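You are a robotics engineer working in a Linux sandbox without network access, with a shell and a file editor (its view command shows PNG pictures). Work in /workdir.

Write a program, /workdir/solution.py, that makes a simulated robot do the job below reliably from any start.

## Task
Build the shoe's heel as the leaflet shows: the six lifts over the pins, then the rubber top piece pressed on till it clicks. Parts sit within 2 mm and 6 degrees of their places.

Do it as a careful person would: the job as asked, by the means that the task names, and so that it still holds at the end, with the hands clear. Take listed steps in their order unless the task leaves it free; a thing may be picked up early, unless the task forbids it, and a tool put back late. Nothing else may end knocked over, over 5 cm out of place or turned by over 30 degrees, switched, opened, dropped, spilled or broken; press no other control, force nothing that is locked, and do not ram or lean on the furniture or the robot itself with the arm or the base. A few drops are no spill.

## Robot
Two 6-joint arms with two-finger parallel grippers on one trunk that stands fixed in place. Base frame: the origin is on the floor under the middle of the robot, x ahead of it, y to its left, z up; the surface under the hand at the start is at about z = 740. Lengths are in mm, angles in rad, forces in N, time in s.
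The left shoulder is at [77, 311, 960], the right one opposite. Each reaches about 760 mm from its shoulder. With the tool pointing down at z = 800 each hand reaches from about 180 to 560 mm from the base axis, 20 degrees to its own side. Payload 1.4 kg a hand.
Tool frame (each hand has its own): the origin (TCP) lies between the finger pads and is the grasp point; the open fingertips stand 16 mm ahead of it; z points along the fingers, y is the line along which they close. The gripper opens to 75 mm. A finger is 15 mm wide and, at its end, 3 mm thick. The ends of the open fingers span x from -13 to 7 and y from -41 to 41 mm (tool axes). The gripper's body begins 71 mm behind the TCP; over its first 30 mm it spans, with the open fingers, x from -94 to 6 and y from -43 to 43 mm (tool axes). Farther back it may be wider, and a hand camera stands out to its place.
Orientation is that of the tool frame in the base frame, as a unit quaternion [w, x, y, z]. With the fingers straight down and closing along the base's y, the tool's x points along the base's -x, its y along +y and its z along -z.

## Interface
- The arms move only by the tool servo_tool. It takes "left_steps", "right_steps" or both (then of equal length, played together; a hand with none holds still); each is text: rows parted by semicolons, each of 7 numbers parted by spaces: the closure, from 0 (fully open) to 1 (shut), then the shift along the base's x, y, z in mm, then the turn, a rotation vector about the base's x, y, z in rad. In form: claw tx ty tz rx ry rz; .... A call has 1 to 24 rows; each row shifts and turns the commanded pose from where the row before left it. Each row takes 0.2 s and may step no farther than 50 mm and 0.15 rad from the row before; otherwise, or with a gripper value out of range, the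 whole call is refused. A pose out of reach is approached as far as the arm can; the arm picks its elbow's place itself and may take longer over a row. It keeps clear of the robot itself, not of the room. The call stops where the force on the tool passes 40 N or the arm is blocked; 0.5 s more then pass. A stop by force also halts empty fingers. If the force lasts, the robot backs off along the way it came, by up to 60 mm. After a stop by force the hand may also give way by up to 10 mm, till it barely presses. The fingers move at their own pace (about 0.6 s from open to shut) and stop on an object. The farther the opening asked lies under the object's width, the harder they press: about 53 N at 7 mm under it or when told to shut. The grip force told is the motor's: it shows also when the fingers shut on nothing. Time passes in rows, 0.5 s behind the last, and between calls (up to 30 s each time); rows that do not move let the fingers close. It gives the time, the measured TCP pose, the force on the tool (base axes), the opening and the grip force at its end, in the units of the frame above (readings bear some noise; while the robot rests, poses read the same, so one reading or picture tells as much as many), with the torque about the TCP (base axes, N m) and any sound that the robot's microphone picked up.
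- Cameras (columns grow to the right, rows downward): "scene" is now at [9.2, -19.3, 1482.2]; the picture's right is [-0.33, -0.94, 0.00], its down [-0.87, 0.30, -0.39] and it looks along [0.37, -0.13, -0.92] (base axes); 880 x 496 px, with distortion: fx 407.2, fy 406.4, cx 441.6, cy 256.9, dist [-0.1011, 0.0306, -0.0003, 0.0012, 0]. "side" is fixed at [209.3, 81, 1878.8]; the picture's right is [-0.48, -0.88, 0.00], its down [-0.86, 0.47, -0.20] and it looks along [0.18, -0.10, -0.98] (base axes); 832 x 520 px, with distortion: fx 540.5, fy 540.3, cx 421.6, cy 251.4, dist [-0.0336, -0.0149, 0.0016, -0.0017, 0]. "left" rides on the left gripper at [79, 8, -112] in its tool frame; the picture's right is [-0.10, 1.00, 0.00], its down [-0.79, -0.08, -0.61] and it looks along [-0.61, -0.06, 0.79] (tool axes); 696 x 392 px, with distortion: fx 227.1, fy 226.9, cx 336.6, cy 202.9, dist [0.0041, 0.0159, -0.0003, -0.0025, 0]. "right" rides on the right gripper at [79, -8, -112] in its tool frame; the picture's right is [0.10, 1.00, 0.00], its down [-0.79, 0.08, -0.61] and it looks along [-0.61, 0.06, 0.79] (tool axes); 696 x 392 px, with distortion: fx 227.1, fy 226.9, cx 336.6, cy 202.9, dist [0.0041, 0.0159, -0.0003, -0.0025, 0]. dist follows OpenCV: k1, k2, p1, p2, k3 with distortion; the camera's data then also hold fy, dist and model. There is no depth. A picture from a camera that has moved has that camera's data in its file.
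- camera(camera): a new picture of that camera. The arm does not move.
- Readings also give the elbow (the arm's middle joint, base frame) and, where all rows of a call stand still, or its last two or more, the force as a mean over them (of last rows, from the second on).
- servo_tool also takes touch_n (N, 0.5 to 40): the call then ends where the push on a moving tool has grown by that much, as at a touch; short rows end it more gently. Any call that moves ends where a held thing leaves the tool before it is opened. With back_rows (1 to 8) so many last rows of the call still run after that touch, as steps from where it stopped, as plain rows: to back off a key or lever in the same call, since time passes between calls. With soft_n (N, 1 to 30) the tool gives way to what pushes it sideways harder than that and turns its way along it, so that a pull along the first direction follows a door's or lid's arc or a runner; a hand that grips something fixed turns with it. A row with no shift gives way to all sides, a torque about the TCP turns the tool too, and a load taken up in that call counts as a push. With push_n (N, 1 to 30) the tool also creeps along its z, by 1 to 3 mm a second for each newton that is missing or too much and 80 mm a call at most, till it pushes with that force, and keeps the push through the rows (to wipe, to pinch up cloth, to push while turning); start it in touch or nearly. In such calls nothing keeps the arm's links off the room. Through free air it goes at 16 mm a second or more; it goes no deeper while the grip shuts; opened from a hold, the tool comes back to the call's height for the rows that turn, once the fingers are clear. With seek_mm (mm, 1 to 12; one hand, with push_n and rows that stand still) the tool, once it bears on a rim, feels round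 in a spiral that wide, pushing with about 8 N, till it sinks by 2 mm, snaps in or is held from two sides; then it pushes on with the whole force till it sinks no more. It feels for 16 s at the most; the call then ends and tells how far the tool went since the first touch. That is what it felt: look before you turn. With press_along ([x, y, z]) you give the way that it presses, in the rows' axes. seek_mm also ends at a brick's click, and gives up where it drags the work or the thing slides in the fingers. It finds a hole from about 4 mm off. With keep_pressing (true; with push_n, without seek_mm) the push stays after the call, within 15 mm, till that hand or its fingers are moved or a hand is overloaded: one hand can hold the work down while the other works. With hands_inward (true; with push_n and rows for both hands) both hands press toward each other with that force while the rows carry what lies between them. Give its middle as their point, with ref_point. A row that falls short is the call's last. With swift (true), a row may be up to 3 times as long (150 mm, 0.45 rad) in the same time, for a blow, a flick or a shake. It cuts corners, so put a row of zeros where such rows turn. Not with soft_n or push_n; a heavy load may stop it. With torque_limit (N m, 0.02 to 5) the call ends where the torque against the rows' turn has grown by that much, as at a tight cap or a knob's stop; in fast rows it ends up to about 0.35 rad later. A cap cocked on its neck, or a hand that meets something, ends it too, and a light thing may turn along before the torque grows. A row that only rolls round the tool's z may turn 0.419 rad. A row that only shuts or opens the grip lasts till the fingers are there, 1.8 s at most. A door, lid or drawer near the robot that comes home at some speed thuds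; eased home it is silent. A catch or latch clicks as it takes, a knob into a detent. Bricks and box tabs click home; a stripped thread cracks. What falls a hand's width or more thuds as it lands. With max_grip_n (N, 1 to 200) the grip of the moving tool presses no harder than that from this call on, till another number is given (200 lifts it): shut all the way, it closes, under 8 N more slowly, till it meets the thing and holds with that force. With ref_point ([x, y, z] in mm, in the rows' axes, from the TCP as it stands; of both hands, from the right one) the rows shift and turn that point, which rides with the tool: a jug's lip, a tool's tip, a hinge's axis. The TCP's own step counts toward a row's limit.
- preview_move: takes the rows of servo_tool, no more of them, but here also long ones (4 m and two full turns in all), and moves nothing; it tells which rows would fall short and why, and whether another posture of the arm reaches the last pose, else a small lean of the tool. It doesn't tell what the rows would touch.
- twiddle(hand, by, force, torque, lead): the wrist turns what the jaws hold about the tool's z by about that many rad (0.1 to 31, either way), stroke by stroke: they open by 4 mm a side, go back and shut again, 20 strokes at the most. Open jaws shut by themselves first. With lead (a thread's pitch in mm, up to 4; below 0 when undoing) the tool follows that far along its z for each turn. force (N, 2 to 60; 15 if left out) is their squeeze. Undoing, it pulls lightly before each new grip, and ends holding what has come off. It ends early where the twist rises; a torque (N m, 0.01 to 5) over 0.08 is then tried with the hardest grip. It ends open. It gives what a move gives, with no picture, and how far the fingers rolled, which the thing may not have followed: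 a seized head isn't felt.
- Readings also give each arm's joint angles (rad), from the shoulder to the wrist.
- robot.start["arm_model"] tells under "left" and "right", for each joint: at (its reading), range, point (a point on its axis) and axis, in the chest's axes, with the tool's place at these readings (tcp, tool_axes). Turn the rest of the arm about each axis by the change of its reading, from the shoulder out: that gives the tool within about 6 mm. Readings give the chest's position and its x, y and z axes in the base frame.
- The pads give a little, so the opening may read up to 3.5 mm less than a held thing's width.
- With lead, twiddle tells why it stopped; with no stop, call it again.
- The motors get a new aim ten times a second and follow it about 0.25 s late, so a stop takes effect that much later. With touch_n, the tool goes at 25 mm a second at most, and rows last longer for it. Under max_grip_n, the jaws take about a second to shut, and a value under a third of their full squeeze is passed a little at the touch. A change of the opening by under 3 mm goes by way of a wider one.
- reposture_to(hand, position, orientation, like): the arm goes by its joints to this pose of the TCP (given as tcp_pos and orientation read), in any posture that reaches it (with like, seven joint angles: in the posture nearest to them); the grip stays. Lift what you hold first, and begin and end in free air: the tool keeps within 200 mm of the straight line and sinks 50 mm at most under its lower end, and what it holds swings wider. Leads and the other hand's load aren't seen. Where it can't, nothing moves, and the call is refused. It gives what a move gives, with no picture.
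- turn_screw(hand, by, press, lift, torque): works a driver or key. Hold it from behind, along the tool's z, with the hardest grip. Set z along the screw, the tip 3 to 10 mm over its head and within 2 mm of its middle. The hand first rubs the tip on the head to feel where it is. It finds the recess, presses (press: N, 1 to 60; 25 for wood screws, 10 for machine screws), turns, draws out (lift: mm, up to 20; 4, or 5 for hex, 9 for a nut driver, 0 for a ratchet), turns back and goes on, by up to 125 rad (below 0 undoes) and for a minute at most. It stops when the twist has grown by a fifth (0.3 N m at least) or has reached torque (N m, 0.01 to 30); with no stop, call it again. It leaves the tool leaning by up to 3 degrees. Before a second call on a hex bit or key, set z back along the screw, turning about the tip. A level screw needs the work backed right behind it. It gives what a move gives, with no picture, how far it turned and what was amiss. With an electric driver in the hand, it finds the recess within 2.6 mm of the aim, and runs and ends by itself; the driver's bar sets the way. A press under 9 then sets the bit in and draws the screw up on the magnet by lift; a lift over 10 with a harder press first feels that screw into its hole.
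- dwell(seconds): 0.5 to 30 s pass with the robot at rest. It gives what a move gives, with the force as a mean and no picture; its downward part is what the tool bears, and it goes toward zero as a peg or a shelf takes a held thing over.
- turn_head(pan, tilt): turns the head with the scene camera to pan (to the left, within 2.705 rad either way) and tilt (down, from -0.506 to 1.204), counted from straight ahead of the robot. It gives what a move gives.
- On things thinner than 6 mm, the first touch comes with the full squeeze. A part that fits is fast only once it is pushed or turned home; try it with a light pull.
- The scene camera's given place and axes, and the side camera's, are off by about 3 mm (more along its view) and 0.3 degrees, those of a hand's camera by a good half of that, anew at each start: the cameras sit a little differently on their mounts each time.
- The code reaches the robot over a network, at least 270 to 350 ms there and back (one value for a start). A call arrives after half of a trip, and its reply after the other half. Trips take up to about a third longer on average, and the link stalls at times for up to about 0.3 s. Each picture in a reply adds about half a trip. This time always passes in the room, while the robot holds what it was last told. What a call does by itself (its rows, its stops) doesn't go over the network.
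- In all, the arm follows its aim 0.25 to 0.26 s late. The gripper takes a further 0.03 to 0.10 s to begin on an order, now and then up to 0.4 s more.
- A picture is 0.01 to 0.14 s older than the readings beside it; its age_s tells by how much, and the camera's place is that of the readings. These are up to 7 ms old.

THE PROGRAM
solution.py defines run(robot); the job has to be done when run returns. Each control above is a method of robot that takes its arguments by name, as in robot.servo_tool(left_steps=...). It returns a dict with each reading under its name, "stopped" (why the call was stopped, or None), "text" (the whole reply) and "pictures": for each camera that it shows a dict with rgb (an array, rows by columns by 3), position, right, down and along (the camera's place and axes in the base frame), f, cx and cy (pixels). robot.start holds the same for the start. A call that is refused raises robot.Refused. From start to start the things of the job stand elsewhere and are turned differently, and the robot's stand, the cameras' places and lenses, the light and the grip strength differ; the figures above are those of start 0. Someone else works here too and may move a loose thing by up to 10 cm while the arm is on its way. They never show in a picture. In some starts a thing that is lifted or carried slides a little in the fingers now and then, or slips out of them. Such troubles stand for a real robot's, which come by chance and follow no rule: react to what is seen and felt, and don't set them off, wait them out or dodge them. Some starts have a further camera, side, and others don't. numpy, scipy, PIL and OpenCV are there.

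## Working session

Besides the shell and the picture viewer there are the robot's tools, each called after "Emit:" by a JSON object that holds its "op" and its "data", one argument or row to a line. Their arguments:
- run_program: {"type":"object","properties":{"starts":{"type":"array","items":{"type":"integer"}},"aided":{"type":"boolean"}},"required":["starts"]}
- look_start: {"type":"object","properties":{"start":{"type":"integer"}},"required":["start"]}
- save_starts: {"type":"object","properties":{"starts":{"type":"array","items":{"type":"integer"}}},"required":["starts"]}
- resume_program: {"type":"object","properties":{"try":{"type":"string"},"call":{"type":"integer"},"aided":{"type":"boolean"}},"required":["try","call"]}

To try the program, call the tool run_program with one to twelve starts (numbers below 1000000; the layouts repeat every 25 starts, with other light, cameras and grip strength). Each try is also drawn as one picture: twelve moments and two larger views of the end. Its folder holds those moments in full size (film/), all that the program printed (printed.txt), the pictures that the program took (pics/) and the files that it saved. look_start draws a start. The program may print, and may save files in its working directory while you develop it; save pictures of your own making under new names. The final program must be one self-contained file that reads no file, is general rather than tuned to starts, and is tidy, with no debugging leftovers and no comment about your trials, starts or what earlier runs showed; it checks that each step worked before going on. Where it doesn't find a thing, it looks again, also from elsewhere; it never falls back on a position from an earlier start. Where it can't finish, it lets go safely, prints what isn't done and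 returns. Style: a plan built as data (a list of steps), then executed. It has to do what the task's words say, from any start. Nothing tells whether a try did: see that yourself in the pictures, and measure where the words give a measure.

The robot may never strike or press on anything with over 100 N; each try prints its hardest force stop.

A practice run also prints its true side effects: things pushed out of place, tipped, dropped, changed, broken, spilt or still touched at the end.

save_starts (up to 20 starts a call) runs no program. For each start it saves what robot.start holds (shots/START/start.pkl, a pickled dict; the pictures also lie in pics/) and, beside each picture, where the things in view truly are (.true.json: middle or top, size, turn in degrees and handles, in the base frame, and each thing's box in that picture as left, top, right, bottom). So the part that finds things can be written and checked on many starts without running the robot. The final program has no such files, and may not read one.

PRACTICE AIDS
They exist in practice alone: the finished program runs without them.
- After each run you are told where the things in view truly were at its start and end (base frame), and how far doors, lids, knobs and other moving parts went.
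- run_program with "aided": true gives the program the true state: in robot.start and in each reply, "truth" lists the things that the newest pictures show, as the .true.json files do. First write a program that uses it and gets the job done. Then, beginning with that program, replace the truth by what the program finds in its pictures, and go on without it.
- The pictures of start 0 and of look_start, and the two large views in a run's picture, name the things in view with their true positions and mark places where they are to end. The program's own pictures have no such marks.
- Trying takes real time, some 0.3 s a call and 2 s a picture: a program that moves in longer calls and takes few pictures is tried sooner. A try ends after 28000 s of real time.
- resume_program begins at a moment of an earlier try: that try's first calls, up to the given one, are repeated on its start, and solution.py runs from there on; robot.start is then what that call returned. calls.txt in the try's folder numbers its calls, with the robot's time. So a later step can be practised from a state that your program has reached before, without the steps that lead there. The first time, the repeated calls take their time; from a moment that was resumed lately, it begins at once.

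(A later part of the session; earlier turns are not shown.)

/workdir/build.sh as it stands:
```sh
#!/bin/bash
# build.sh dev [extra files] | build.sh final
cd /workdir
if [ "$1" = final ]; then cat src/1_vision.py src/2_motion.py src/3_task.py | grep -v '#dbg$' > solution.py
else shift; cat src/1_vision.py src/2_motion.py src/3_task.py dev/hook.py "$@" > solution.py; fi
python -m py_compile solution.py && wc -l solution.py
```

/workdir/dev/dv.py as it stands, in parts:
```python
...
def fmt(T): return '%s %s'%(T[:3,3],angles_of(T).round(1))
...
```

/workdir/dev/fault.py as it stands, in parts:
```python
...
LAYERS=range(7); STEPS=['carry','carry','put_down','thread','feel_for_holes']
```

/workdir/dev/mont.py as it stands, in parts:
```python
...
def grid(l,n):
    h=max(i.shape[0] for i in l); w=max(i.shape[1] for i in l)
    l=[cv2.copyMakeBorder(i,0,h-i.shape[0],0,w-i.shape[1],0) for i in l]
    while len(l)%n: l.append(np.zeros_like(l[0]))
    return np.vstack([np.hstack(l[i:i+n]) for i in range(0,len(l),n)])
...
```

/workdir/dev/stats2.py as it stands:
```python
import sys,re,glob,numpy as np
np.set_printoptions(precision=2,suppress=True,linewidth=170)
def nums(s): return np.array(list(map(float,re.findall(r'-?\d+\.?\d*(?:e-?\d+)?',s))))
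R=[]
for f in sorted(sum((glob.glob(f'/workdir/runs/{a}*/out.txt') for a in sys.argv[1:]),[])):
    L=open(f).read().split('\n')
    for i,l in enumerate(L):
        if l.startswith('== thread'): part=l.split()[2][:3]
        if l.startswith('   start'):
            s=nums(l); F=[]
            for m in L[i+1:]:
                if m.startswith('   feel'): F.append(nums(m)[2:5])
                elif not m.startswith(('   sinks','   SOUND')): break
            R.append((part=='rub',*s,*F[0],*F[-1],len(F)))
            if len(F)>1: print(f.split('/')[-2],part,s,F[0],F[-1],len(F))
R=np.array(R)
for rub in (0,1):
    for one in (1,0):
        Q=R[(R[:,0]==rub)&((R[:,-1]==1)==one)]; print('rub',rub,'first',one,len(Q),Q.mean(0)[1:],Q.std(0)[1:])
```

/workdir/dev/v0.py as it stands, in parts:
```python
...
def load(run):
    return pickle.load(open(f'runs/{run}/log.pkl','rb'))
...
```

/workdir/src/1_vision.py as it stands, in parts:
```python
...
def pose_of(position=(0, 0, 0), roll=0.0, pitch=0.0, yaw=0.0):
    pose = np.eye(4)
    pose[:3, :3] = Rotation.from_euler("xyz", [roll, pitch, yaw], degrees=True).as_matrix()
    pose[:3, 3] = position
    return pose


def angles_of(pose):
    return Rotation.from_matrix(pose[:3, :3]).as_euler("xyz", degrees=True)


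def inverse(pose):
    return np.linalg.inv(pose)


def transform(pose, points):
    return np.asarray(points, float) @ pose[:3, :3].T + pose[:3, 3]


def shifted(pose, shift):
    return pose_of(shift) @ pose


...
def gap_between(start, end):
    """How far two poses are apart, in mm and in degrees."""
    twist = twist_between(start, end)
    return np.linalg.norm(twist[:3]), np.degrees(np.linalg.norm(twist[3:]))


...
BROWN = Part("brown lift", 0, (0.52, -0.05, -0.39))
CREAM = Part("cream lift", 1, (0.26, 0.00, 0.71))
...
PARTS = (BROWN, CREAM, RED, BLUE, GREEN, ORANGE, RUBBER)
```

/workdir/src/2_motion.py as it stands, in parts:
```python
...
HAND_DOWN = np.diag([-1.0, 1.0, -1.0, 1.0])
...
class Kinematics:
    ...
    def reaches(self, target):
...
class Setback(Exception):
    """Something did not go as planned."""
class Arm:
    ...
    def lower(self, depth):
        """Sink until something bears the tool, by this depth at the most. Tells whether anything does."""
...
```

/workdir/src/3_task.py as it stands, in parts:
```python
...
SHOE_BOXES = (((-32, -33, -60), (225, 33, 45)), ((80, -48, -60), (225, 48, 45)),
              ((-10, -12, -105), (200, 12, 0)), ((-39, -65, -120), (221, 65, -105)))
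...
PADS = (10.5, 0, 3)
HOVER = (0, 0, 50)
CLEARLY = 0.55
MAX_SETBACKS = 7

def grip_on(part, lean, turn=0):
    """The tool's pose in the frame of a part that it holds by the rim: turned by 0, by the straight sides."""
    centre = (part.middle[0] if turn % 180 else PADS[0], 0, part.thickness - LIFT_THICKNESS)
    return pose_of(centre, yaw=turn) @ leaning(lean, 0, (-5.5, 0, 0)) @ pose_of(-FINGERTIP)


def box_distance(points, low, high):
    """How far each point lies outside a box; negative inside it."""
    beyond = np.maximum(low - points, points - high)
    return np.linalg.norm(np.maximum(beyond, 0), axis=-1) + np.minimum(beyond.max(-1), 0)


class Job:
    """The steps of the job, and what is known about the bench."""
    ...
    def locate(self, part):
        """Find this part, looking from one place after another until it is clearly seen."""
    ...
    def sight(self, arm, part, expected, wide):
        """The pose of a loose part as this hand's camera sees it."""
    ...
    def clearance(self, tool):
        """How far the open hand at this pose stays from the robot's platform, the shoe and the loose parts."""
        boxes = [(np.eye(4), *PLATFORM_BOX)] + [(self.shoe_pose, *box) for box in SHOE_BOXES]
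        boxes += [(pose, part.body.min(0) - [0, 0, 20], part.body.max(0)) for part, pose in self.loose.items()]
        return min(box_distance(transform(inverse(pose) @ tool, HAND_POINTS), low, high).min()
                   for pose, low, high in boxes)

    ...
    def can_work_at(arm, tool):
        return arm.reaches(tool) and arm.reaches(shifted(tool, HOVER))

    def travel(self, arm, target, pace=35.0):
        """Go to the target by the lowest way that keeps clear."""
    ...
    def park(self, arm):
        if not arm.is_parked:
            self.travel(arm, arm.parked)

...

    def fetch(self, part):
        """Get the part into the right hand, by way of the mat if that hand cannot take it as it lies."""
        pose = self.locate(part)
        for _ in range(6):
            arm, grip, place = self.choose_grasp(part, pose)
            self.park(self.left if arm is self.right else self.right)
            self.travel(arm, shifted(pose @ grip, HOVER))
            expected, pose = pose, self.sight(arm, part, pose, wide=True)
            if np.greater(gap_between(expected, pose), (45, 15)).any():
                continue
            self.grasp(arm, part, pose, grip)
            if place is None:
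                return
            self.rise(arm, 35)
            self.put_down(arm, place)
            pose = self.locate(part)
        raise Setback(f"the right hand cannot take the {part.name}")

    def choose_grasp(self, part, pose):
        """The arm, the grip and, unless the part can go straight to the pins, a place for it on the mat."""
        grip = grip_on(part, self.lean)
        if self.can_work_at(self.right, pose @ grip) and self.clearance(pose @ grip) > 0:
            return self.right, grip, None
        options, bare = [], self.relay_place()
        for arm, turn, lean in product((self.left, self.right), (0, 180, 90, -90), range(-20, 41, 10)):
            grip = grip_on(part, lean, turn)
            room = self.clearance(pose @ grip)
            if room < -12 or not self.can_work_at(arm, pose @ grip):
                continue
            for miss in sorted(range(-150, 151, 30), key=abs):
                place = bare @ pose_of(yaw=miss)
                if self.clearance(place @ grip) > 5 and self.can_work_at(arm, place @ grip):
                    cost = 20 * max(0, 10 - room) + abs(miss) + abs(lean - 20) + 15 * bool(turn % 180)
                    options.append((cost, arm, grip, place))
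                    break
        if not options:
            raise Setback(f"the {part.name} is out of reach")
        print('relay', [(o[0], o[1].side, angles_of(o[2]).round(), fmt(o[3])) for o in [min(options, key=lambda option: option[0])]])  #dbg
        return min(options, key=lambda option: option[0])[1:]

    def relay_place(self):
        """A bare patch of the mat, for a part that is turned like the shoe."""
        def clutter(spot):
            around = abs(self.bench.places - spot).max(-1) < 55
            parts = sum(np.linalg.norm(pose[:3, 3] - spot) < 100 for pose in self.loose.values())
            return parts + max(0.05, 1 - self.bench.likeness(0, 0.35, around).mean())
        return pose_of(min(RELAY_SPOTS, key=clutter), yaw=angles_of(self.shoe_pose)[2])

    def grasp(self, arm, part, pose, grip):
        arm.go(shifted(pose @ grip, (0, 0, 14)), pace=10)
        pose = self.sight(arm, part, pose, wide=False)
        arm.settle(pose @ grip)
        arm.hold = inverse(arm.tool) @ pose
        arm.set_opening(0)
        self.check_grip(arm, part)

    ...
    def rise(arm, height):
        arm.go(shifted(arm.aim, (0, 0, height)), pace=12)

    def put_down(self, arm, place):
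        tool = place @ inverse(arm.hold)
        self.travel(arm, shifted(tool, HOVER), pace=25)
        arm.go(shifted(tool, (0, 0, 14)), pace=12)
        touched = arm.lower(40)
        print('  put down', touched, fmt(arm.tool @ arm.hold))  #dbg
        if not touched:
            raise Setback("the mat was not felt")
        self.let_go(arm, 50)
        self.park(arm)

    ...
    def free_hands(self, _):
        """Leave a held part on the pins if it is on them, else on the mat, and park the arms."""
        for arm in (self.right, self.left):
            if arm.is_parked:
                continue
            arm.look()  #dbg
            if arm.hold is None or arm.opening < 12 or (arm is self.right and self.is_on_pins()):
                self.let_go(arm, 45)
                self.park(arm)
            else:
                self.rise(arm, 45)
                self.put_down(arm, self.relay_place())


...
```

```bash
cd /workdir; export OMP_NUM_THREADS=1 OPENBLAS_NUM_THREADS=1; cat > dev/t_cover.py <<'E'
# which grasp is chosen for a part on the mat, over a grid of places
exec(open('dev/dv.py').read()); exec(open('src/3_task.py').read())
import io, contextlib
class R: pass
def job(i):
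    r=R(); r.start=pickle.load(open(f'shots/{i}/start.pkl','rb')); j=Job(r)
    d=json.load(open(f'shots/{i}/pics/000_scene.true.json')); tr={t['name'].split()[0]:t for t in (d if isinstance(d,list) else d['things'])}
    t=tr['upturned']; S=pose_of((*t['centre'][:2],859),yaw=t['yaw']+90)@pose_of((-92,0,0)); j.shoe_pose=S
    for j.lean in range(20,48,4):
        if all(j.right.reaches(S@pose_of((15,0,z))@grip_on(BROWN,j.lean)) for z in (0,75)): break
    j.relay_place=lambda *a: pose_of((350,0,740),yaw=angles_of(S)[2])
    return j
if __name__=='__main__':
    j=job(int(sys.argv[1])); S=j.shoe_pose; print(fmt(S),j.lean)
    if len(sys.argv)>2:
        for P in (pose_of((404,-36,758),yaw=-5),pose_of((414,-34,740),yaw=-6)):
            print([(l,round(j.clearance(P@grip_on(CREAM,l))),j.can_work_at(j.right,P@grip_on(CREAM,l))) for l in (20,24,30,40)])
    ys=range(120,-121,-30); print('    ',*['%-11d'%y for y in ys])
    for x in range(450,230,-20):
        row=[]
        for y in ys:
            P=pose_of((x,y,740),yaw=angles_of(S)[2])
            try:
                with contextlib.redirect_stdout(io.StringIO()): arm,grip,place=j.choose_grasp(CREAM,P)
                a=angles_of(grip@inverse(HAND_DOWN)); row.append('%s%d/%d:%d'%('D' if place is None else arm.side[0],round(-a[1]),round(a[2]),j.clearance(P@grip)))
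            except Setback: row.append('X')
        print(x,' ',*['%-11s'%r for r in row],flush=True)
E
time python dev/t_cover.py 3 1
```

```text
[490.5  -45.38 859.  ] [ 0.  0. -6.] 28
[(20, -15, True), (24, -7, True), (30, 6, True), (40, 28, True)]
[(20, -21, True), (24, -17, True), (30, -4, True), (40, 18, True)]
     120         90          60          30          0           -30         -60         -90         -120       
450   l20/0:53    D28/0:24    l30/-90:23  l40/-90:-1  l40/-90:-8  X           X           r40/90:-1   r40/90:3   
430   l20/0:53    D28/0:25    D28/0:9     l40/0:8     l40/0:5     l40/0:2     l40/0:0     r40/90:-1   r40/90:5   
410   D28/0:61    D28/0:38    D28/0:19    D28/0:2     l40/0:25    l40/0:22    l40/0:19    l40/0:16    D28/0:4    
390   D28/0:69    D28/0:54    D28/0:30    D28/0:22    D28/0:19    D28/0:16    D28/0:13    D28/0:9     D28/0:9    
370   D28/0:49    D28/0:49    D28/0:47    D28/0:42    D28/0:39    D28/0:36    D28/0:32    D28/0:29    D28/0:28   
350   D28/0:29    D28/0:29    D28/0:29    D28/0:29    D28/0:29    D28/0:29    D28/0:29    D28/0:29    D28/0:29   
330   D28/0:9     D28/0:9     D28/0:9     D28/0:9     D28/0:9     D28/0:9     D28/0:9     D28/0:9     D28/0:9    
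310   l10/0:16    l10/0:16    l10/0:16    l10/0:16    l10/0:16    l10/0:16    l10/0:16    l10/0:16    l10/0:16   
290   l20/-90:34  l20/-90:34  l20/-90:34  l20/-90:34  l20/-90:34  l20/-90:34  l20/-90:34  l20/-90:34  l20/-90:34 
270   l20/-90:14  l20/-90:14  l20/-90:14  l20/-90:14  l20/-90:14  l20/-90:14  l20/-90:14  l20/-90:14  l20/-90:14 
250   l-20/0:22   l-20/0:22   l-20/0:22   l-20/0:22   l-20/0:22   l-20/0:22   l-20/0:22   r-20/0:22   r-20/0:22  
real	0m23.056s
user	0m22.220s
sys	0m0.136s
```

```bash
cd /workdir; grep -n -A22 "^FAULT ora" runs/016_start2/out.txt | cut -c1-200; echo; grep -n -A16 "^FAULT gre" runs/016_start0/out.txt | cut -c1-200; grep -h FAULT runs/016_start*/out.txt
```

```text
277:FAULT ora feel_for_holes 8 right [488.  -6. 927.]
278-Setback: injected slip
279-== free_hands None call 352
280-== find_shoe orange lift call 357
281-shoe [473.9   -9.63 863.25] [-0.1  0.7 -0.7] 0.86
282-== fetch orange lift call 359
283-locate orange lift [482.75  -7.95 889.  ] [ 0.   0.  -0.8] [0.  0.6] true [487.0, -10.0, 898.0] -11 15
284-  sight right [483.64  -4.03 899.68] [-2.9 13.5 -9.6] 0.92 true [487.0, -10.0, 898.0] -11 15
285-Setback: the orange lift is out of reach
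286-== free_hands None call 363
287-== find_shoe orange lift call 368
288-shoe [473.82  -9.61 863.4 ] [-0.1  0.7 -0.8] 0.86
289-== fetch orange lift call 370
290-locate orange lift [482.75  -9.95 889.  ] [ 0.   0.  -0.8] [0.   0.61] true [487.0, -10.0, 898.0] -11 15
291-  sight right [483.52  -4.27 899.51] [-2.7 13.5 -9.4] 0.90 true [487.0, -10.0, 898.0] -11 15
292-Setback: the orange lift is out of reach
293-== free_hands None call 374
294-== find_shoe orange lift call 379
295-shoe [473.98  -9.62 863.13] [-0.1  0.7 -0.8] 0.86
296-== fetch orange lift call 381
297-locate orange lift [480.75  -7.95 889.  ] [ 0.   0.  -0.8] [0.  0.6] true [487.0, -10.0, 898.0] -11 15
298-  sight right [483.6   -4.37 899.84] [-2.8 13.4 -9.6] 0.91 true [487.0, -10.0, 898.0] -11 15
299-Setback: the orange lift is out of reach

205:FAULT gre thread 9 right [483. -38. 925.]
206-   SOUND heard: thud
207-Setback: injected slip
208-== free_hands None call 280
209-== find_shoe green lift call 285
210-shoe [489.15 -41.64 863.08] [ 0.   0.6 -8.9] 0.78
211-== fetch green lift call 287
212-locate green lift [ 538.99 -105.82  758.  ] [  0.   0. -65.] [0.79] true [536.0, -108.0, 757.0] -65 0
213-Setback: the green lift is out of reach
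214-== free_hands None call 289
215-== find_shoe green lift call 289
216-shoe [489.19 -41.63 863.01] [ 0.   0.6 -8.9] 0.78
217-== fetch green lift call 291
218-locate green lift [ 538.99 -105.82  758.  ] [  0.   0. -65.] [0.78] true [536.0, -108.0, 757.0] -65 0
219-Setback: the green lift is out of reach
220-== free_hands None call 293
221-== find_shoe green lift call 293
FAULT bro carry 12 right [ 505. -308.  940.]
FAULT cre thread 9 right [485. -38. 926.]
FAULT red carry 15 right [ 431. -122.  939.]
FAULT blu put_down 1 left [568. 173. 833.]
FAULT gre thread 9 right [483. -38. 925.]
FAULT bro feel_for_holes 14 right [491. -27. 914.]
FAULT cre put_down 6 left [418. 149. 807.]
FAULT red feel_for_holes 21 right [491. -28. 909.]
FAULT blu put_down 2 left [540. 166. 850.]
FAULT gre carry 10 right [409.  -8. 904.]
FAULT ora feel_for_holes 28 right [492. -29. 914.]
FAULT rub carry 2 right [360.  -7. 779.]
FAULT bro carry 13 right [ 486. -263.  913.]
FAULT cre feel_for_holes 1 right [488.  -8. 926.]
FAULT red feel_for_holes 25 right [488.  -9. 912.]
FAULT blu feel_for_holes 20 right [487.  -8. 917.]
FAULT gre carry 4 right [355.  26. 792.]
FAULT ora feel_for_holes 8 right [488.  -6. 927.]
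FAULT bro thread 4 right [496. -45. 928.]
FAULT cre carry 12 right [421. -34. 934.]
FAULT bro thread 1 right [485. -53. 948.]
FAULT cre feel_for_holes 7 right [487. -55. 921.]
FAULT bro carry 4 right [ 582. -374.  804.]
FAULT cre thread 6 right [504. -33. 916.]
```

```bash
cd /workdir; sed -n '/== carry rubber/,$p' runs/017_start1000/out.txt | cut -c1-150; python dev/stats2.py 015 017; grep -B3 -A3 "OFF AIM" runs/017_start1000/out.txt | cut -c1-170
```

```text
== carry rubber top piece call 274
  hold 42.4 [ 2.69  0.4  -0.46] [ 0.7 -0.5 -0.4] 0.85 tip [ 2.71 -0.34  3.27]
  heel [484.18 -34.82 861.17] [ 3.8  0.7 -8. ] 0.67
  rel [-0.11  1.56 18.43] [ 0.7 -0.9  0. ] true [489.0, -40.0, 921.0] -9 0
== thread rubber top piece call 278
   settle [-0.83 -1.23 -3.18]
  hold 42.4 [-0.19  0.49  0.18] [-0.1 -0.1  0.1] 0.78 tip [ 2.91 -0.85  3.09]
  heel [484.1  -34.95 861.96] [ 3.9  0.8 -8.2] 0.69
  rel [-0.99 -0.8   2.24] [-0.6  0.2  0.3] true [488.0, -43.0, 905.0] -9 1
   settle [-1.39 -0.31 -1.35]
   settle [0.31 0.59 1.95]
   settle [0.11 0.59 0.25]
   start [1.08 0.7  4.26]
   feel [1. 0.] [1.53 1.12 0.15] [-2.2 -1.8  1.4]
   feel [ 2.2  -0.56] [3.17 0.24 0.35] [-2.4 -1.5  0.8]
   feel [ 3.4  -0.68] [3.   0.78 0.05] [-9.6 -6.8 -0.8]
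   feel [ 4.6  -1.06] [3.64 0.82 0.34] [-6.7 -4.9 -1.7]
   feel [ 5.8  -1.48] [4.37 0.37 0.45] [-1.9 -0.6  1.5]
   feel [ 7.   -1.66] [4.87 0.09 0.46] [-4.2 -1.5  0.3]
   feel [ 7.   -1.66] [4.87 0.09 0.46] [-4.2 -1.5  0.3]
   feel [ 5.8  -1.71] [5.18 0.36 0.16] [0.3 0.1 2.4]
   feel [ 4.6  -1.89] [4.03 1.64 0.36] [-3.4 -2.6  2.7]
   feel [ 3.4  -2.71] [4.36 1.48 0.37] [-9.7 -6.9 -1.3]
   feel [ 2.2  -3.45] [5.21 0.75 0.78] [-0.1 -0.8  0. ]
   feel [ 1.   -3.82] [4.85 0.45 0.78] [-5.1 -3.2 -1.3]
   feel [-0.2  -4.05] [3.53 0.91 0.79] [-3.7 -2.6  0. ]
   feel [-1.4 -4.5] [3.55 0.25 0.89] [-2.9 -2.  -1.2]
   feel [-2.6  -4.63] [ 3.37 -0.22  0.79] [-1.8 -1.  -0.9]
   feel [-3.8  -4.52] [ 1.46 -0.56  0.88] [-1.6 -2.6 -1.5]
   feel [-5.   -4.24] [ 0.94 -1.88  0.68] [-5.  -4.4 -2. ]
   feel [-6.2 -3.3] [-0.29 -1.47  0.57] [-2.2 -2.6  0. ]
   feel [-7.4  -2.57] [-0.58 -1.63  0.27] [-7.5 -5.5 -1.1]
   feel [-8.6  -1.75] [-3.01  0.84  0.37] [-0.5 -1.5  0. ]
   settle [ 0.    0.15 -0.55]
  hold 42.4 [ 0.15 -0.59 -0.05] [ 0.   0.1 -0.2] 0.80 tip [ 2.75 -0.25  3.15]
  heel [483.83 -34.38 861.73] [ 3.9  0.7 -8. ] 0.68
  rel [ 0.57 -1.09  5.58] [-0.3  0.1 -0.4] true [489.0, -43.0, 908.0] -9 1
   settle [-0.12 -0.74 -1.72]
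   settle [0.28 0.26 2.58]
   settle [ 0.28 -0.44 -0.12]
   start [ 1.41 -0.38  3.88]
   feel [1. 0.] [ 0.88  0.77 -0.11] [3.6 2.2 3.8]
   feel [2.2  0.11] [ 1.66 -0.39 -0.71] [-4.9 -3.   0.7]
   feel [3.4  0.81] [ 1.65 -1.12 -1.21] [-6.4 -3.  -0.1]
   SOUND heard: snap
   feel [4.6  1.87] [ 0.95 -1.24 -4.22] [-5.1 -3.9  1.5]
== press rubber top piece call 312
  hold 42.4 [ 0.81  0.26 -0.28] [-0.  -0.3  0.1] 0.86 tip [ 1.95 -0.51  3.41]
  heel [484.53 -35.68 861.01] [ 3.9  0.7 -8.1] 0.67
  rel [ 0.89  0.22 -3.77] [-0.3 -0.   0.1] true [490.0, -43.0, 899.0] -9 1
  press 10 [ 0.7   0.41 -3.66] [2.  2.2 4.8]
  press 16 [ 1.08 -0.01 -3.85] [5.4 7.2 7. ]
  press 22 [ 1.3   0.12 -4.55] [1.2 2.7 9. ]
== check rubber top piece call 319
  heel [483.92 -34.2  861.73] [ 3.8  0.5 -8. ] 0.75
  SEATED [ 0.04 -0.16  0.67] [ 0.1  0.  -0.1] 0.81 true [490.0, -43.0, 899.0] -9 0
== withdraw rubber top piece call 320
The heel is built.
015_start10 ora [1.   0.33 4.08] [ 1.16  0.5  -1.08] [ 1.05 -0.8  -8.6 ] 4
015_start10 rub [1.07 0.01 3.56] [ 1.93 -0.54 -2.02] [ 1.16 -0.71 -5.09] 2
015_start11 bro [ 1.01 -0.73  3.78] [ 0.74  0.26 -4.05] [  0.64   0.07 -12.43] 2
015_start11 cre [ 0.01 -0.42  2.82] [ 1.42 -0.73 -4.84] [  1.55  -1.3  -11.72] 2
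015_start13 blu [-0.34 -0.21  3.08] [ 1.76  1.36 -0.17] [ -0.06  -1.14 -10.07] 16
015_start15 bro [-0.43  0.07  3.43] [ 1.54  1.58 -0.47] [-2.63  0.39 -5.18] 15
015_start15 cre [-0.3  -0.82  2.23] [2.37 1.91 0.84] [ 1.57 -0.08 -7.76] 8
015_start15 blu [0.92 0.28 4.76] [ 0.82  0.85 -0.94] [ 0.42 -0.26 -9.34] 2
015_start15 gre [1.25 0.08 3.94] [ 0.91  0.39 -3.65] [  1.09  -0.4  -11.85] 2
015_start26 bro [0.32 0.52 3.36] [0.32 0.11 0.15] [ 2.14 -0.11 -8.05] 3
015_start27 bro [-0.28 -0.05  3.32] [-0.26  1.13 -1.32] [ 0.83 -0.84 -1.85] 9
015_start27 rub [ 0.99 -0.07  4.34] [ 0.99 -0.55 -1.19] [ 0.82 -0.5  -4.28] 2
015_start7 rub [ 1.31 -0.22  5.23] [ 1.48  0.35 -0.4 ] [ 1.22 -0.91 -4.15] 3
015_start8 rub [0.91 0.73 4.24] [ 2.16  1.87 -0.55] [-0.06  0.41 -2.94] 14
015_start9 bro [0.55 0.03 3.17] [-0.23  0.71 -2.09] [ 0.27 -0.76 -8.04] 3
017_start1000 rub [1.08 0.7  4.26] [1.53 1.12 0.15] [-3.01  0.84  0.37] 20
017_start1000 rub [ 1.41 -0.38  3.88] [ 0.88  0.77 -0.11] [ 0.95 -1.24 -4.22] 4
017_start10009 bro [0.3  0.49 3.62] [ 1.67  0.59 -1.02] [-1.28  0.1  -7.02] 6
017_start11010 bro [-0.1  -0.09  3.9 ] [ 0.06  0.24 -2.03] [-0.41 -1.19 -7.7 ] 3
017_start12011 cre [0.65 0.22 3.26] [ 0.59  0.81 -1.41] [ 1.48  0.02 -6.85] 2
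017_start12011 gre [-0.08  0.21  3.24] [ 0.06  0.69 -0.51] [ 1.89 -0.63 -6.57] 3
017_start4003 bro [ 0.67 -0.34  4.1 ] [ 2.06  1.15 -1.23] [-1.45  0.42 -8.45] 7
017_start5004 cre [ 1.06 -1.07  4.76] [ 0.57  0.87 -1.94] [ 0.83 -0.11 -8.6 ] 2
017_start6005 red [ 0.94 -0.12  3.12] [ 1.08  1.56 -3.31] [  0.67   0.98 -10.89] 2
017_start6005 gre [0.59 0.11 4.5 ] [ 1.17  0.32 -4.23] [  0.5    1.16 -11.61] 2
rub 0 first 1 125 [ 0.4  -0.04  3.97  0.23  0.11 -9.12  0.23  0.11 -9.12  1.  ] [0.45 0.45 0.76 0.59 0.59 1.12 0.59 0.59 1.12 0.  ]
rub 0 first 0 19 [ 0.41 -0.08  3.6   0.94  0.75 -1.75  0.48 -0.24 -8.56  4.89] [0.54 0.42 0.64 0.74 0.6  1.55 1.19 0.67 2.52 4.23]
rub 1 first 1 19 [ 0.9  -0.03  3.92  1.04  0.52 -3.56  1.04  0.52 -3.56  1.  ] [0.27 0.48 0.71 0.6  0.48 0.77 0.6  0.48 0.77 0.  ]
rub 1 first 0 6 [ 1.13  0.13  4.25  1.5   0.5  -0.69  0.18 -0.35 -3.38  7.5 ] [0.18 0.43 0.51 0.46 0.87 0.73 1.49 0.74 1.79 6.97]
   settle [1.79 1.13 2.51]
   settle [1.39 1.43 1.81]
== carry green lift call 196
   OFF AIM [-4.92 -7.41 -8.94 -0.02  0.02  0.  ]
  hold 47.0 [2.51 1.97 1.04] [ 0.  -0.4  0. ] 0.81 tip [ 3.64 -0.21  0.7 ]
  heel [485.07 -34.9  860.89] [ 3.9  0.2 -8.1] 0.70
  rel [ 0.11  6.45 24.19] [0.6 0.1 0.6] true [488.0, -34.0, 925.0] -8 1
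```

```bash
cd /workdir; export OMP_NUM_THREADS=1 OPENBLAS_NUM_THREADS=1; cat > tmp/q.py <<'E'
exec(open('dev/dv.py').read())
L=pickle.load(open('runs/017_start7006/log.pkl','rb'))
for i in range(43,52):
    n,k,r=L[i]
    print(i,n,str(k)[:230],'->',r.get('t'),r.get('left_tcp_pos'),r.get('left_gripper_width'),r.get('left_grasp_force'),r.get('stopped'),r.get('heard'))
ims=[L[i][2]['pictures']['left']['rgb'][::-1,::-1,::-1][60:360,210:510] for i in range(40,58) if L[i][0]=='camera' and 'left' in L[i][2]['pictures']]
cv2.imwrite('tmp/a.png',grid(ims,4))
E
python tmp/q.py
cat > dev/t_direct.py <<'E'
__name__='x'; exec(open('dev/t_cover.py').read())
for i in range(16):
    j=job(i); tr={}
    for c in ('scene','side','left','right'):
        try: tr.update({t['name'].split()[0]:t for t in (lambda d:d if isinstance(d,list) else d['things'])(json.load(open(f'shots/{i}/pics/000_{c}.true.json')))})
        except FileNotFoundError: pass
    P={p:pose_of((*tr[p.name.split()[0]]['centre'][:2],758),yaw=tr[p.name.split()[0]]['yaw']+90)@pose_of((-p.middle[0],0,0)) for p in PARTS if p.name.split()[0] in tr}
    out=[]
    for p in P:
        j.loose={q:P[q] for q in P if q.layer>p.layer}
        with contextlib.redirect_stdout(io.StringIO()): arm,grip,place=j.choose_grasp(p,P[p])
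        a=angles_of(grip@inverse(HAND_DOWN)); out.append('%s %s%d/%d:%d'%(p.name[:3],'D' if place is None else arm.side[0],round(-a[1]),round(a[2]),j.clearance(P[p]@grip)))
    print(i,j.lean,*['%-16s'%o for o in out],flush=True)
E
python dev/t_direct.py
```

```text
43 servo_tool {'left_steps': '0.00000 -0.92785 -0.25812 -6.47486 0.00070 0.00167 0.00078; 0.00000 -0.64949 -0.18068 -4.53240 0.00049 0.00117 0.00055; 0.00000 -0.27835 -0.07744 -1.94246 0.00021 0.00050 0.00023; 0.00000 3.50000 0.00000 0.00000 0. -> 83.0 [469.3, 253.7, 778.4] 75.0 0.0 None None
44 servo_tool {'left_steps': '1.00000 0.00000 0.00000 0.00000 0.00000 0.00000 0.00000; 1.00000 0.00000 0.00000 0.00000 0.00000 0.00000 0.00000; 1.00000 0.00000 0.00000 0.00000 0.00000 0.00000 0.00000'} -> 84.6 [469.4, 253.9, 778.4] 54.1 58.0 None None
45 servo_tool {'left_steps': '1.00000 0.00000 0.00000 11.66667 0.00000 0.00000 0.00000; 1.00000 0.00000 0.00000 11.66667 0.00000 0.00000 0.00000; 1.00000 0.00000 0.00000 8.16667 0.00000 0.00000 0.00000; 1.00000 0.00000 0.00000 3.50000 0.00000 0 -> 86.2 [466.9, 253.4, 808.1] 55.0 0.8 None None
46 servo_tool {'left_steps': '1.00000 -9.41114 -21.10295 3.81095 -0.00053 0.00198 0.02707; 1.00000 -9.41114 -21.10295 3.81095 -0.00053 0.00198 0.02707; 1.00000 -9.41114 -21.10295 3.81095 -0.00053 0.00198 0.02707; 1.00000 -9.41114 -21.10295 3.81 -> 87.4 [467.6, 252.9, 810.7] 0.0 44.3 stopped in row 2 (left hand): the held thing left the tool; the commanded pose is now the measured one None
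47 camera {'camera': 'left'} -> None None None None None None
48 servo_tool {'left_steps': '1.00000 0.00000 0.00000 -1.40000 0.00000 0.00000 0.00000; 1.00000 0.00000 0.00000 -0.60000 0.00000 0.00000 0.00000'} -> 89.1 [467.6, 253.3, 809.6] 0.0 44.2 None None
49 servo_tool {'left_steps': '0.00000 0.00000 0.00000 0.00000 0.00000 0.00000 0.00000; 0.00000 0.00000 0.00000 0.00000 0.00000 0.00000 0.00000; 0.00000 0.00000 0.00000 0.00000 0.00000 0.00000 0.00000'} -> 91.0 [467.9, 253.1, 809.8] 75.0 0.0 None None
50 servo_tool {'left_steps': '0.00000 0.00000 0.00000 11.25000 0.00000 0.00000 0.00000; 0.00000 0.00000 0.00000 11.25000 0.00000 0.00000 0.00000; 0.00000 0.00000 0.00000 11.25000 0.00000 0.00000 0.00000; 0.00000 0.00000 0.00000 7.87500 0.00000  -> 92.8 [466.1, 253.4, 848.3] 75.0 0.2 None None
51 servo_tool {'left_steps': '0.00000 -20.76000 20.71000 16.63000 0.00464 0.03633 0.02866; 0.00000 -20.76000 20.71000 16.63000 0.00464 0.03633 0.02866; 0.00000 -20.76000 20.71000 16.63000 0.00464 0.03633 0.02866; 0.00000 -20.76000 20.71000 16.6 -> 96.0 [259.7, 457.7, 1018.1] 75.0 0.0 None None
0 28 bro D28/0:22     cre l30/0:316    red D28/0:36     blu l20/0:28     gre l20/0:59     ora D28/0:113    rub l20/0:198   
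1 32 bro D32/0:22     cre l30/0:316    red D32/0:36     blu l20/0:29     gre l20/0:59     ora D32/0:111    rub l20/0:175   
2 32 bro D32/0:23     cre l20/0:18     red D32/0:38     blu l20/0:28     gre l20/0:61     ora D32/0:152    rub l20/0:177   
3 28 bro D28/0:22     cre l30/0:316    red D28/0:35     blu l20/0:28     gre l20/0:60     ora D28/0:97     rub l20/0:202   
4 24 bro D24/0:21     cre l30/0:316    red D24/0:35     blu l20/0:28     gre l20/0:60     ora D24/0:103    rub l20/0:206   
5 32 bro D32/0:22     cre l40/0:336    red D32/0:38     blu l20/0:28     gre l20/0:60     ora D32/0:140    rub l20/0:199   
6 28 bro D28/0:21     cre l30/0:316    red D28/0:36     blu l20/0:28     gre l20/0:60     ora D28/0:119    rub l20/0:165   
7 28 bro D28/0:21     cre l30/0:316    red D28/0:36     blu l20/0:28     gre l20/0:59     ora D28/0:119    rub l20/0:193   
8 32 bro D32/0:22     cre l30/0:316    red D32/0:37     blu l20/0:28     gre l20/0:60     ora D32/0:114    rub l20/0:198   
9 24 bro D24/0:21     cre l30/0:316    red D24/0:35     blu l20/0:28     gre l20/0:60     ora D24/0:76     rub l20/0:231   
10 24 bro D24/0:22     cre l30/0:316    red D24/0:35     blu l20/0:28     gre l20/0:60     ora D24/0:99     rub l20/0:202   
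11 28 bro D28/0:21     cre l30/0:316    red D28/0:36     blu l20/0:28     gre l20/0:60     ora D28/0:99     rub l20/0:206   
12 20 bro D20/0:21     cre l30/0:316    red D20/0:35     blu l20/0:29     gre l20/0:60     ora D20/0:112    rub l20/0:199   
13 24 bro D24/0:21     cre l30/0:316    red D24/0:36     blu l20/0:28     gre l20/0:60     ora D24/0:118    rub l20/0:215   
14 24 bro D24/0:22     cre l30/0:316    red D24/0:35     blu l20/0:28     gre l20/0:60     ora D24/0:68     rub l20/0:204   
15 36 bro D36/0:23     cre l30/0:316    red D36/0:38     blu l20/0:28     gre l20/0:60     ora D36/0:119    rub l20/0:186   
```

```bash
cd /workdir; export OMP_NUM_THREADS=1 OPENBLAS_NUM_THREADS=1; for f in 1_vision 2_motion 3_task; do cp src/$f.py tmp/${f}_v3.py; done
python - <<'E'
p='src/3_task.py'; s=open(p).read()
old=s[s.index("    def fetch(self, part):"):s.index("    def relay_place(self):")]
new='''    def fetch(self, part):
        """Get the part into the right hand, by way of the mat if that hand cannot take it as it lies."""
        pose = self.locate(part)
        for _ in range(7):
            arm, grip, place = self.choose_grasp(part, pose)
            self.park(self.left if arm is self.right else self.right)
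            self.travel(arm, shifted(pose @ grip, HOVER))
            expected, pose = pose, self.sight(arm, part, pose, wide=True)
            tighter = self.clearance(pose @ grip) < min(ROOM, self.clearance(expected @ grip)) - 5
            if tighter or np.greater(gap_between(expected, pose), (45, 12)).any():
                continue
            self.grasp(arm, part, pose, grip)
            if place is None:
                return
            self.rise(arm, 35)
            self.put_down(arm, place @ inverse(arm.hold))
            pose = self.locate(part)
        raise Setback(f"the right hand cannot take the {part.name}")

    def choose_grasp(self, part, pose):
        """The arm, the grip and, unless the part can go straight to the pins, a place for it on the mat."""
        options = []
        tilt = angles_of(pose)[1]
        grip = grip_on(part, self.lean + tilt * (abs(tilt) > 8))
        room = self.clearance(pose @ grip)
        if room > -ROOM and self.can_work_at(self.right, pose @ grip):
            if room >= ROOM:
                return self.right, grip, None
            options.append((20 * (ROOM - room) - 100, self.right, grip, None))
        bare = self.relay_place()
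        for arm, turn, lean in product((self.left, self.right), (0, 180, 90, -90), range(-20, 41, 10)):
            grip = grip_on(part, lean, turn)
            room = self.clearance(pose @ grip)
            if room < -ROOM or not self.can_work_at(arm, pose @ grip):
                continue
            for miss in sorted(range(-150, 151, 30), key=abs):
                place = bare @ pose_of(yaw=miss)
                if self.clearance(place @ grip) > 5 and self.can_work_at(arm, place @ grip):
                    cost = 20 * max(0, ROOM - room) + abs(miss) + abs(lean - 20) + 15 * bool(turn % 180)
                    options.append((cost, arm, grip, place))
                    break
        if not options:
            raise Setback(f"the {part.name} is out of reach")
        print('relay', [(o[0], o[1].side, angles_of(o[2]).round(), o[3] is not None and fmt(o[3])) for o in [min(options, key=lambda option: option[0])]])  #dbg
        return min(options, key=lambda option: option[0])[1:]

'''
s=s.replace(old,new)
s=s.replace('''    def put_down(self, arm, place):
        tool = place @ inverse(arm.hold)
        self.travel(''','''    def put_down(self, arm, tool):
        self.travel(''')
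s=s.replace("self.put_down(arm, self.relay_place())","self.put_down(arm, self.relay_place() @ grip_on(BROWN, self.lean))")
s=s.replace("HOVER = (0, 0, 50)\n","HOVER = (0, 0, 50)\nROOM = 14\n")
s=s.replace("arm.reaches(shifted(tool, HOVER))\n","arm.reaches(shifted(tool, (0, 0, 35)))\n")
s=s.replace('''        touched = arm.lower(40)
        print('  put down', touched, fmt(arm.tool @ arm.hold))  #dbg
        if not touched:
            raise Setback("the mat was not felt")
''','''        if not arm.lower(40):
            raise Setback("the mat was not felt")
        print('  put down', fmt(arm.tool @ arm.hold))  #dbg
''')
open(p,'w').write(s)
E
python dev/t_cover.py 3 & python dev/t_direct.py | cut -c1-130; wait
```

```text
[490.5  -45.38 859.  ] [ 0.  0. -6.] 28
     120         90          60          30          0           -30         -60         -90         -120       
450   l20/0:53    D28/0:24    l30/-90:23  D28/0:-7    l40/-90:-8  X           X           r40/90:-1   r40/90:3   
430   l20/0:53    D28/0:25    D28/0:9     l40/0:8     l40/0:5     l40/0:2     l40/0:0     r40/90:-1   r40/90:5   
410   D28/0:61    D28/0:38    D28/0:19    l40/0:28    l40/0:25    l40/0:22    l40/0:19    l40/0:16    l40/0:12   
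390   D28/0:69    D28/0:54    D28/0:30    D28/0:22    D28/0:19    D28/0:16    D28/0:13    D28/0:9     D28/0:9    
370   D28/0:49    D28/0:49    D28/0:47    D28/0:42    D28/0:39    D28/0:36    D28/0:32    D28/0:29    D28/0:28   
350   D28/0:29    D28/0:29    D28/0:29    D28/0:29    D28/0:29    D28/0:29    D28/0:29    D28/0:29    D28/0:29   
330   D28/0:9     D28/0:9     D28/0:9     D28/0:9     D28/0:9     D28/0:9     D28/0:9     D28/0:9     D28/0:9    
310   l10/0:16    l10/0:16    l10/0:16    l10/0:16    l10/0:16    l10/0:16    l10/0:16    l10/0:16    l10/0:16   
290   l20/-90:34  l20/-90:34  l20/-90:34  l20/-90:34  l20/-90:34  l20/-90:34  l20/-90:34  l20/-90:34  l20/-90:34 
270   l20/-90:14  l20/-90:14  l20/-90:14  l20/-90:14  l20/-90:14  l20/-90:14  l20/-90:14  l20/-90:14  l20/-90:14 
250   l-20/0:22   l-20/0:22   l-20/0:22   l-20/0:22   l-20/0:22   l-20/0:22   l-20/0:22   r-20/0:22   r-20/0:22  
0 28 bro D28/0:22     cre l30/0:316    red D28/0:36     blu l20/0:28     gre l20/0:59     ora D28/0:113    rub l20/0:198   
1 32 bro D32/0:22     cre l30/0:316    red D32/0:36     blu l20/0:29     gre l20/0:59     ora D32/0:111    rub l20/0:175   
2 32 bro D32/0:23     cre l20/0:18     red D32/0:38     blu l20/0:28     gre l20/0:61     ora D32/0:152    rub l20/0:177   
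3 28 bro D28/0:22     cre l30/0:316    red D28/0:35     blu l20/0:28     gre l20/0:60     ora D28/0:97     rub l20/0:202   
4 24 bro D24/0:21     cre l30/0:316    red D24/0:35     blu l20/0:28     gre l20/0:60     ora D24/0:103    rub l20/0:206   
5 32 bro D32/0:22     cre l40/0:336    red D32/0:38     blu l20/0:28     gre l20/0:60     ora D32/0:140    rub l20/0:199   
6 28 bro D28/0:21     cre l30/0:316    red D28/0:36     blu l20/0:28     gre l20/0:60     ora D28/0:119    rub l20/0:165   
7 28 bro D28/0:21     cre l30/0:316    red D28/0:36     blu l20/0:28     gre l20/0:59     ora D28/0:119    rub l20/0:193   
8 32 bro D32/0:22     cre l30/0:316    red D32/0:37     blu l20/0:28     gre l20/0:60     ora D32/0:114    rub l20/0:198   
9 24 bro D24/0:21     cre l30/0:316    red D24/0:35     blu l20/0:28     gre l20/0:60     ora D24/0:76     rub l20/0:231   
10 24 bro D24/0:22     cre l30/0:316    red D24/0:35     blu l20/0:28     gre l20/0:60     ora D24/0:99     rub l20/0:202   
11 28 bro D28/0:21     cre l30/0:316    red D28/0:36     blu l20/0:28     gre l20/0:60     ora D28/0:99     rub l20/0:206   
12 20 bro D20/0:21     cre l30/0:316    red D20/0:35     blu l20/0:29     gre l20/0:60     ora D20/0:112    rub l20/0:199   
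13 24 bro D24/0:21     cre l30/0:316    red D24/0:36     blu l20/0:28     gre l20/0:60     ora D24/0:118    rub l20/0:215   
14 24 bro D24/0:22     cre l30/0:316    red D24/0:35     blu l20/0:28     gre l20/0:60     ora D24/0:68     rub l20/0:204   
15 36 bro D36/0:23     cre l30/0:316    red D36/0:38     blu l20/0:28     gre l20/0:60     ora D36/0:119    rub l20/0:186   
```

```bash
cd /workdir; cat > dev/fault2.py <<'E'

# ---- dev: half of the starts lay relayed parts at awkward places, the others get injected drops
_choose=Job.choose_grasp; SEEN=set(); RNG=[None]
def choose(s,part,pose):
    if MODE==0 and part not in SEEN and pose[1,3]>100:
        SEEN.add(part); yaw=angles_of(s.shoe_pose)[2]; rng=RNG[0]
        for _ in range(12):
            a=rng.uniform(0,2*np.pi) if rng.random()<0.4 else rng.uniform(-1.2,1.2); r=rng.uniform(60,100)
            P=pose_of((350+r*np.cos(a),r*np.sin(a),740),yaw=yaw+rng.choice([0,0,rng.uniform(-60,60)]))
            if box_distance(transform(inverse(s.shoe_pose)@P,part.body),*SHOE_BOXES[3]).min()<8: continue
            s.relay_place=lambda: P
            try:
                out=_choose(s,part,pose); print('FAULT lay',part.name[:3],P[:2,3].round(),round(angles_of(out[2])[2])); return out
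            except Setback: pass
            finally: del s.relay_place
    return _choose(s,part,pose)
Job.choose_grasp=choose
_run3=run
def run(robot):
    global MODE, LAYERS
    seed=int(abs(robot.start['pictures']['scene']['position'][0])*1000+robot.start['right_tcp_pos'][0]*10)
    RNG[0]=np.random.default_rng(seed); MODE=int(RNG[0].random()<0.45)
    if MODE==0: LAYERS=[]
    _run3(robot)
E
./build.sh dev dev/fault.py dev/fault2.py
```

```text
1203 solution.py
```

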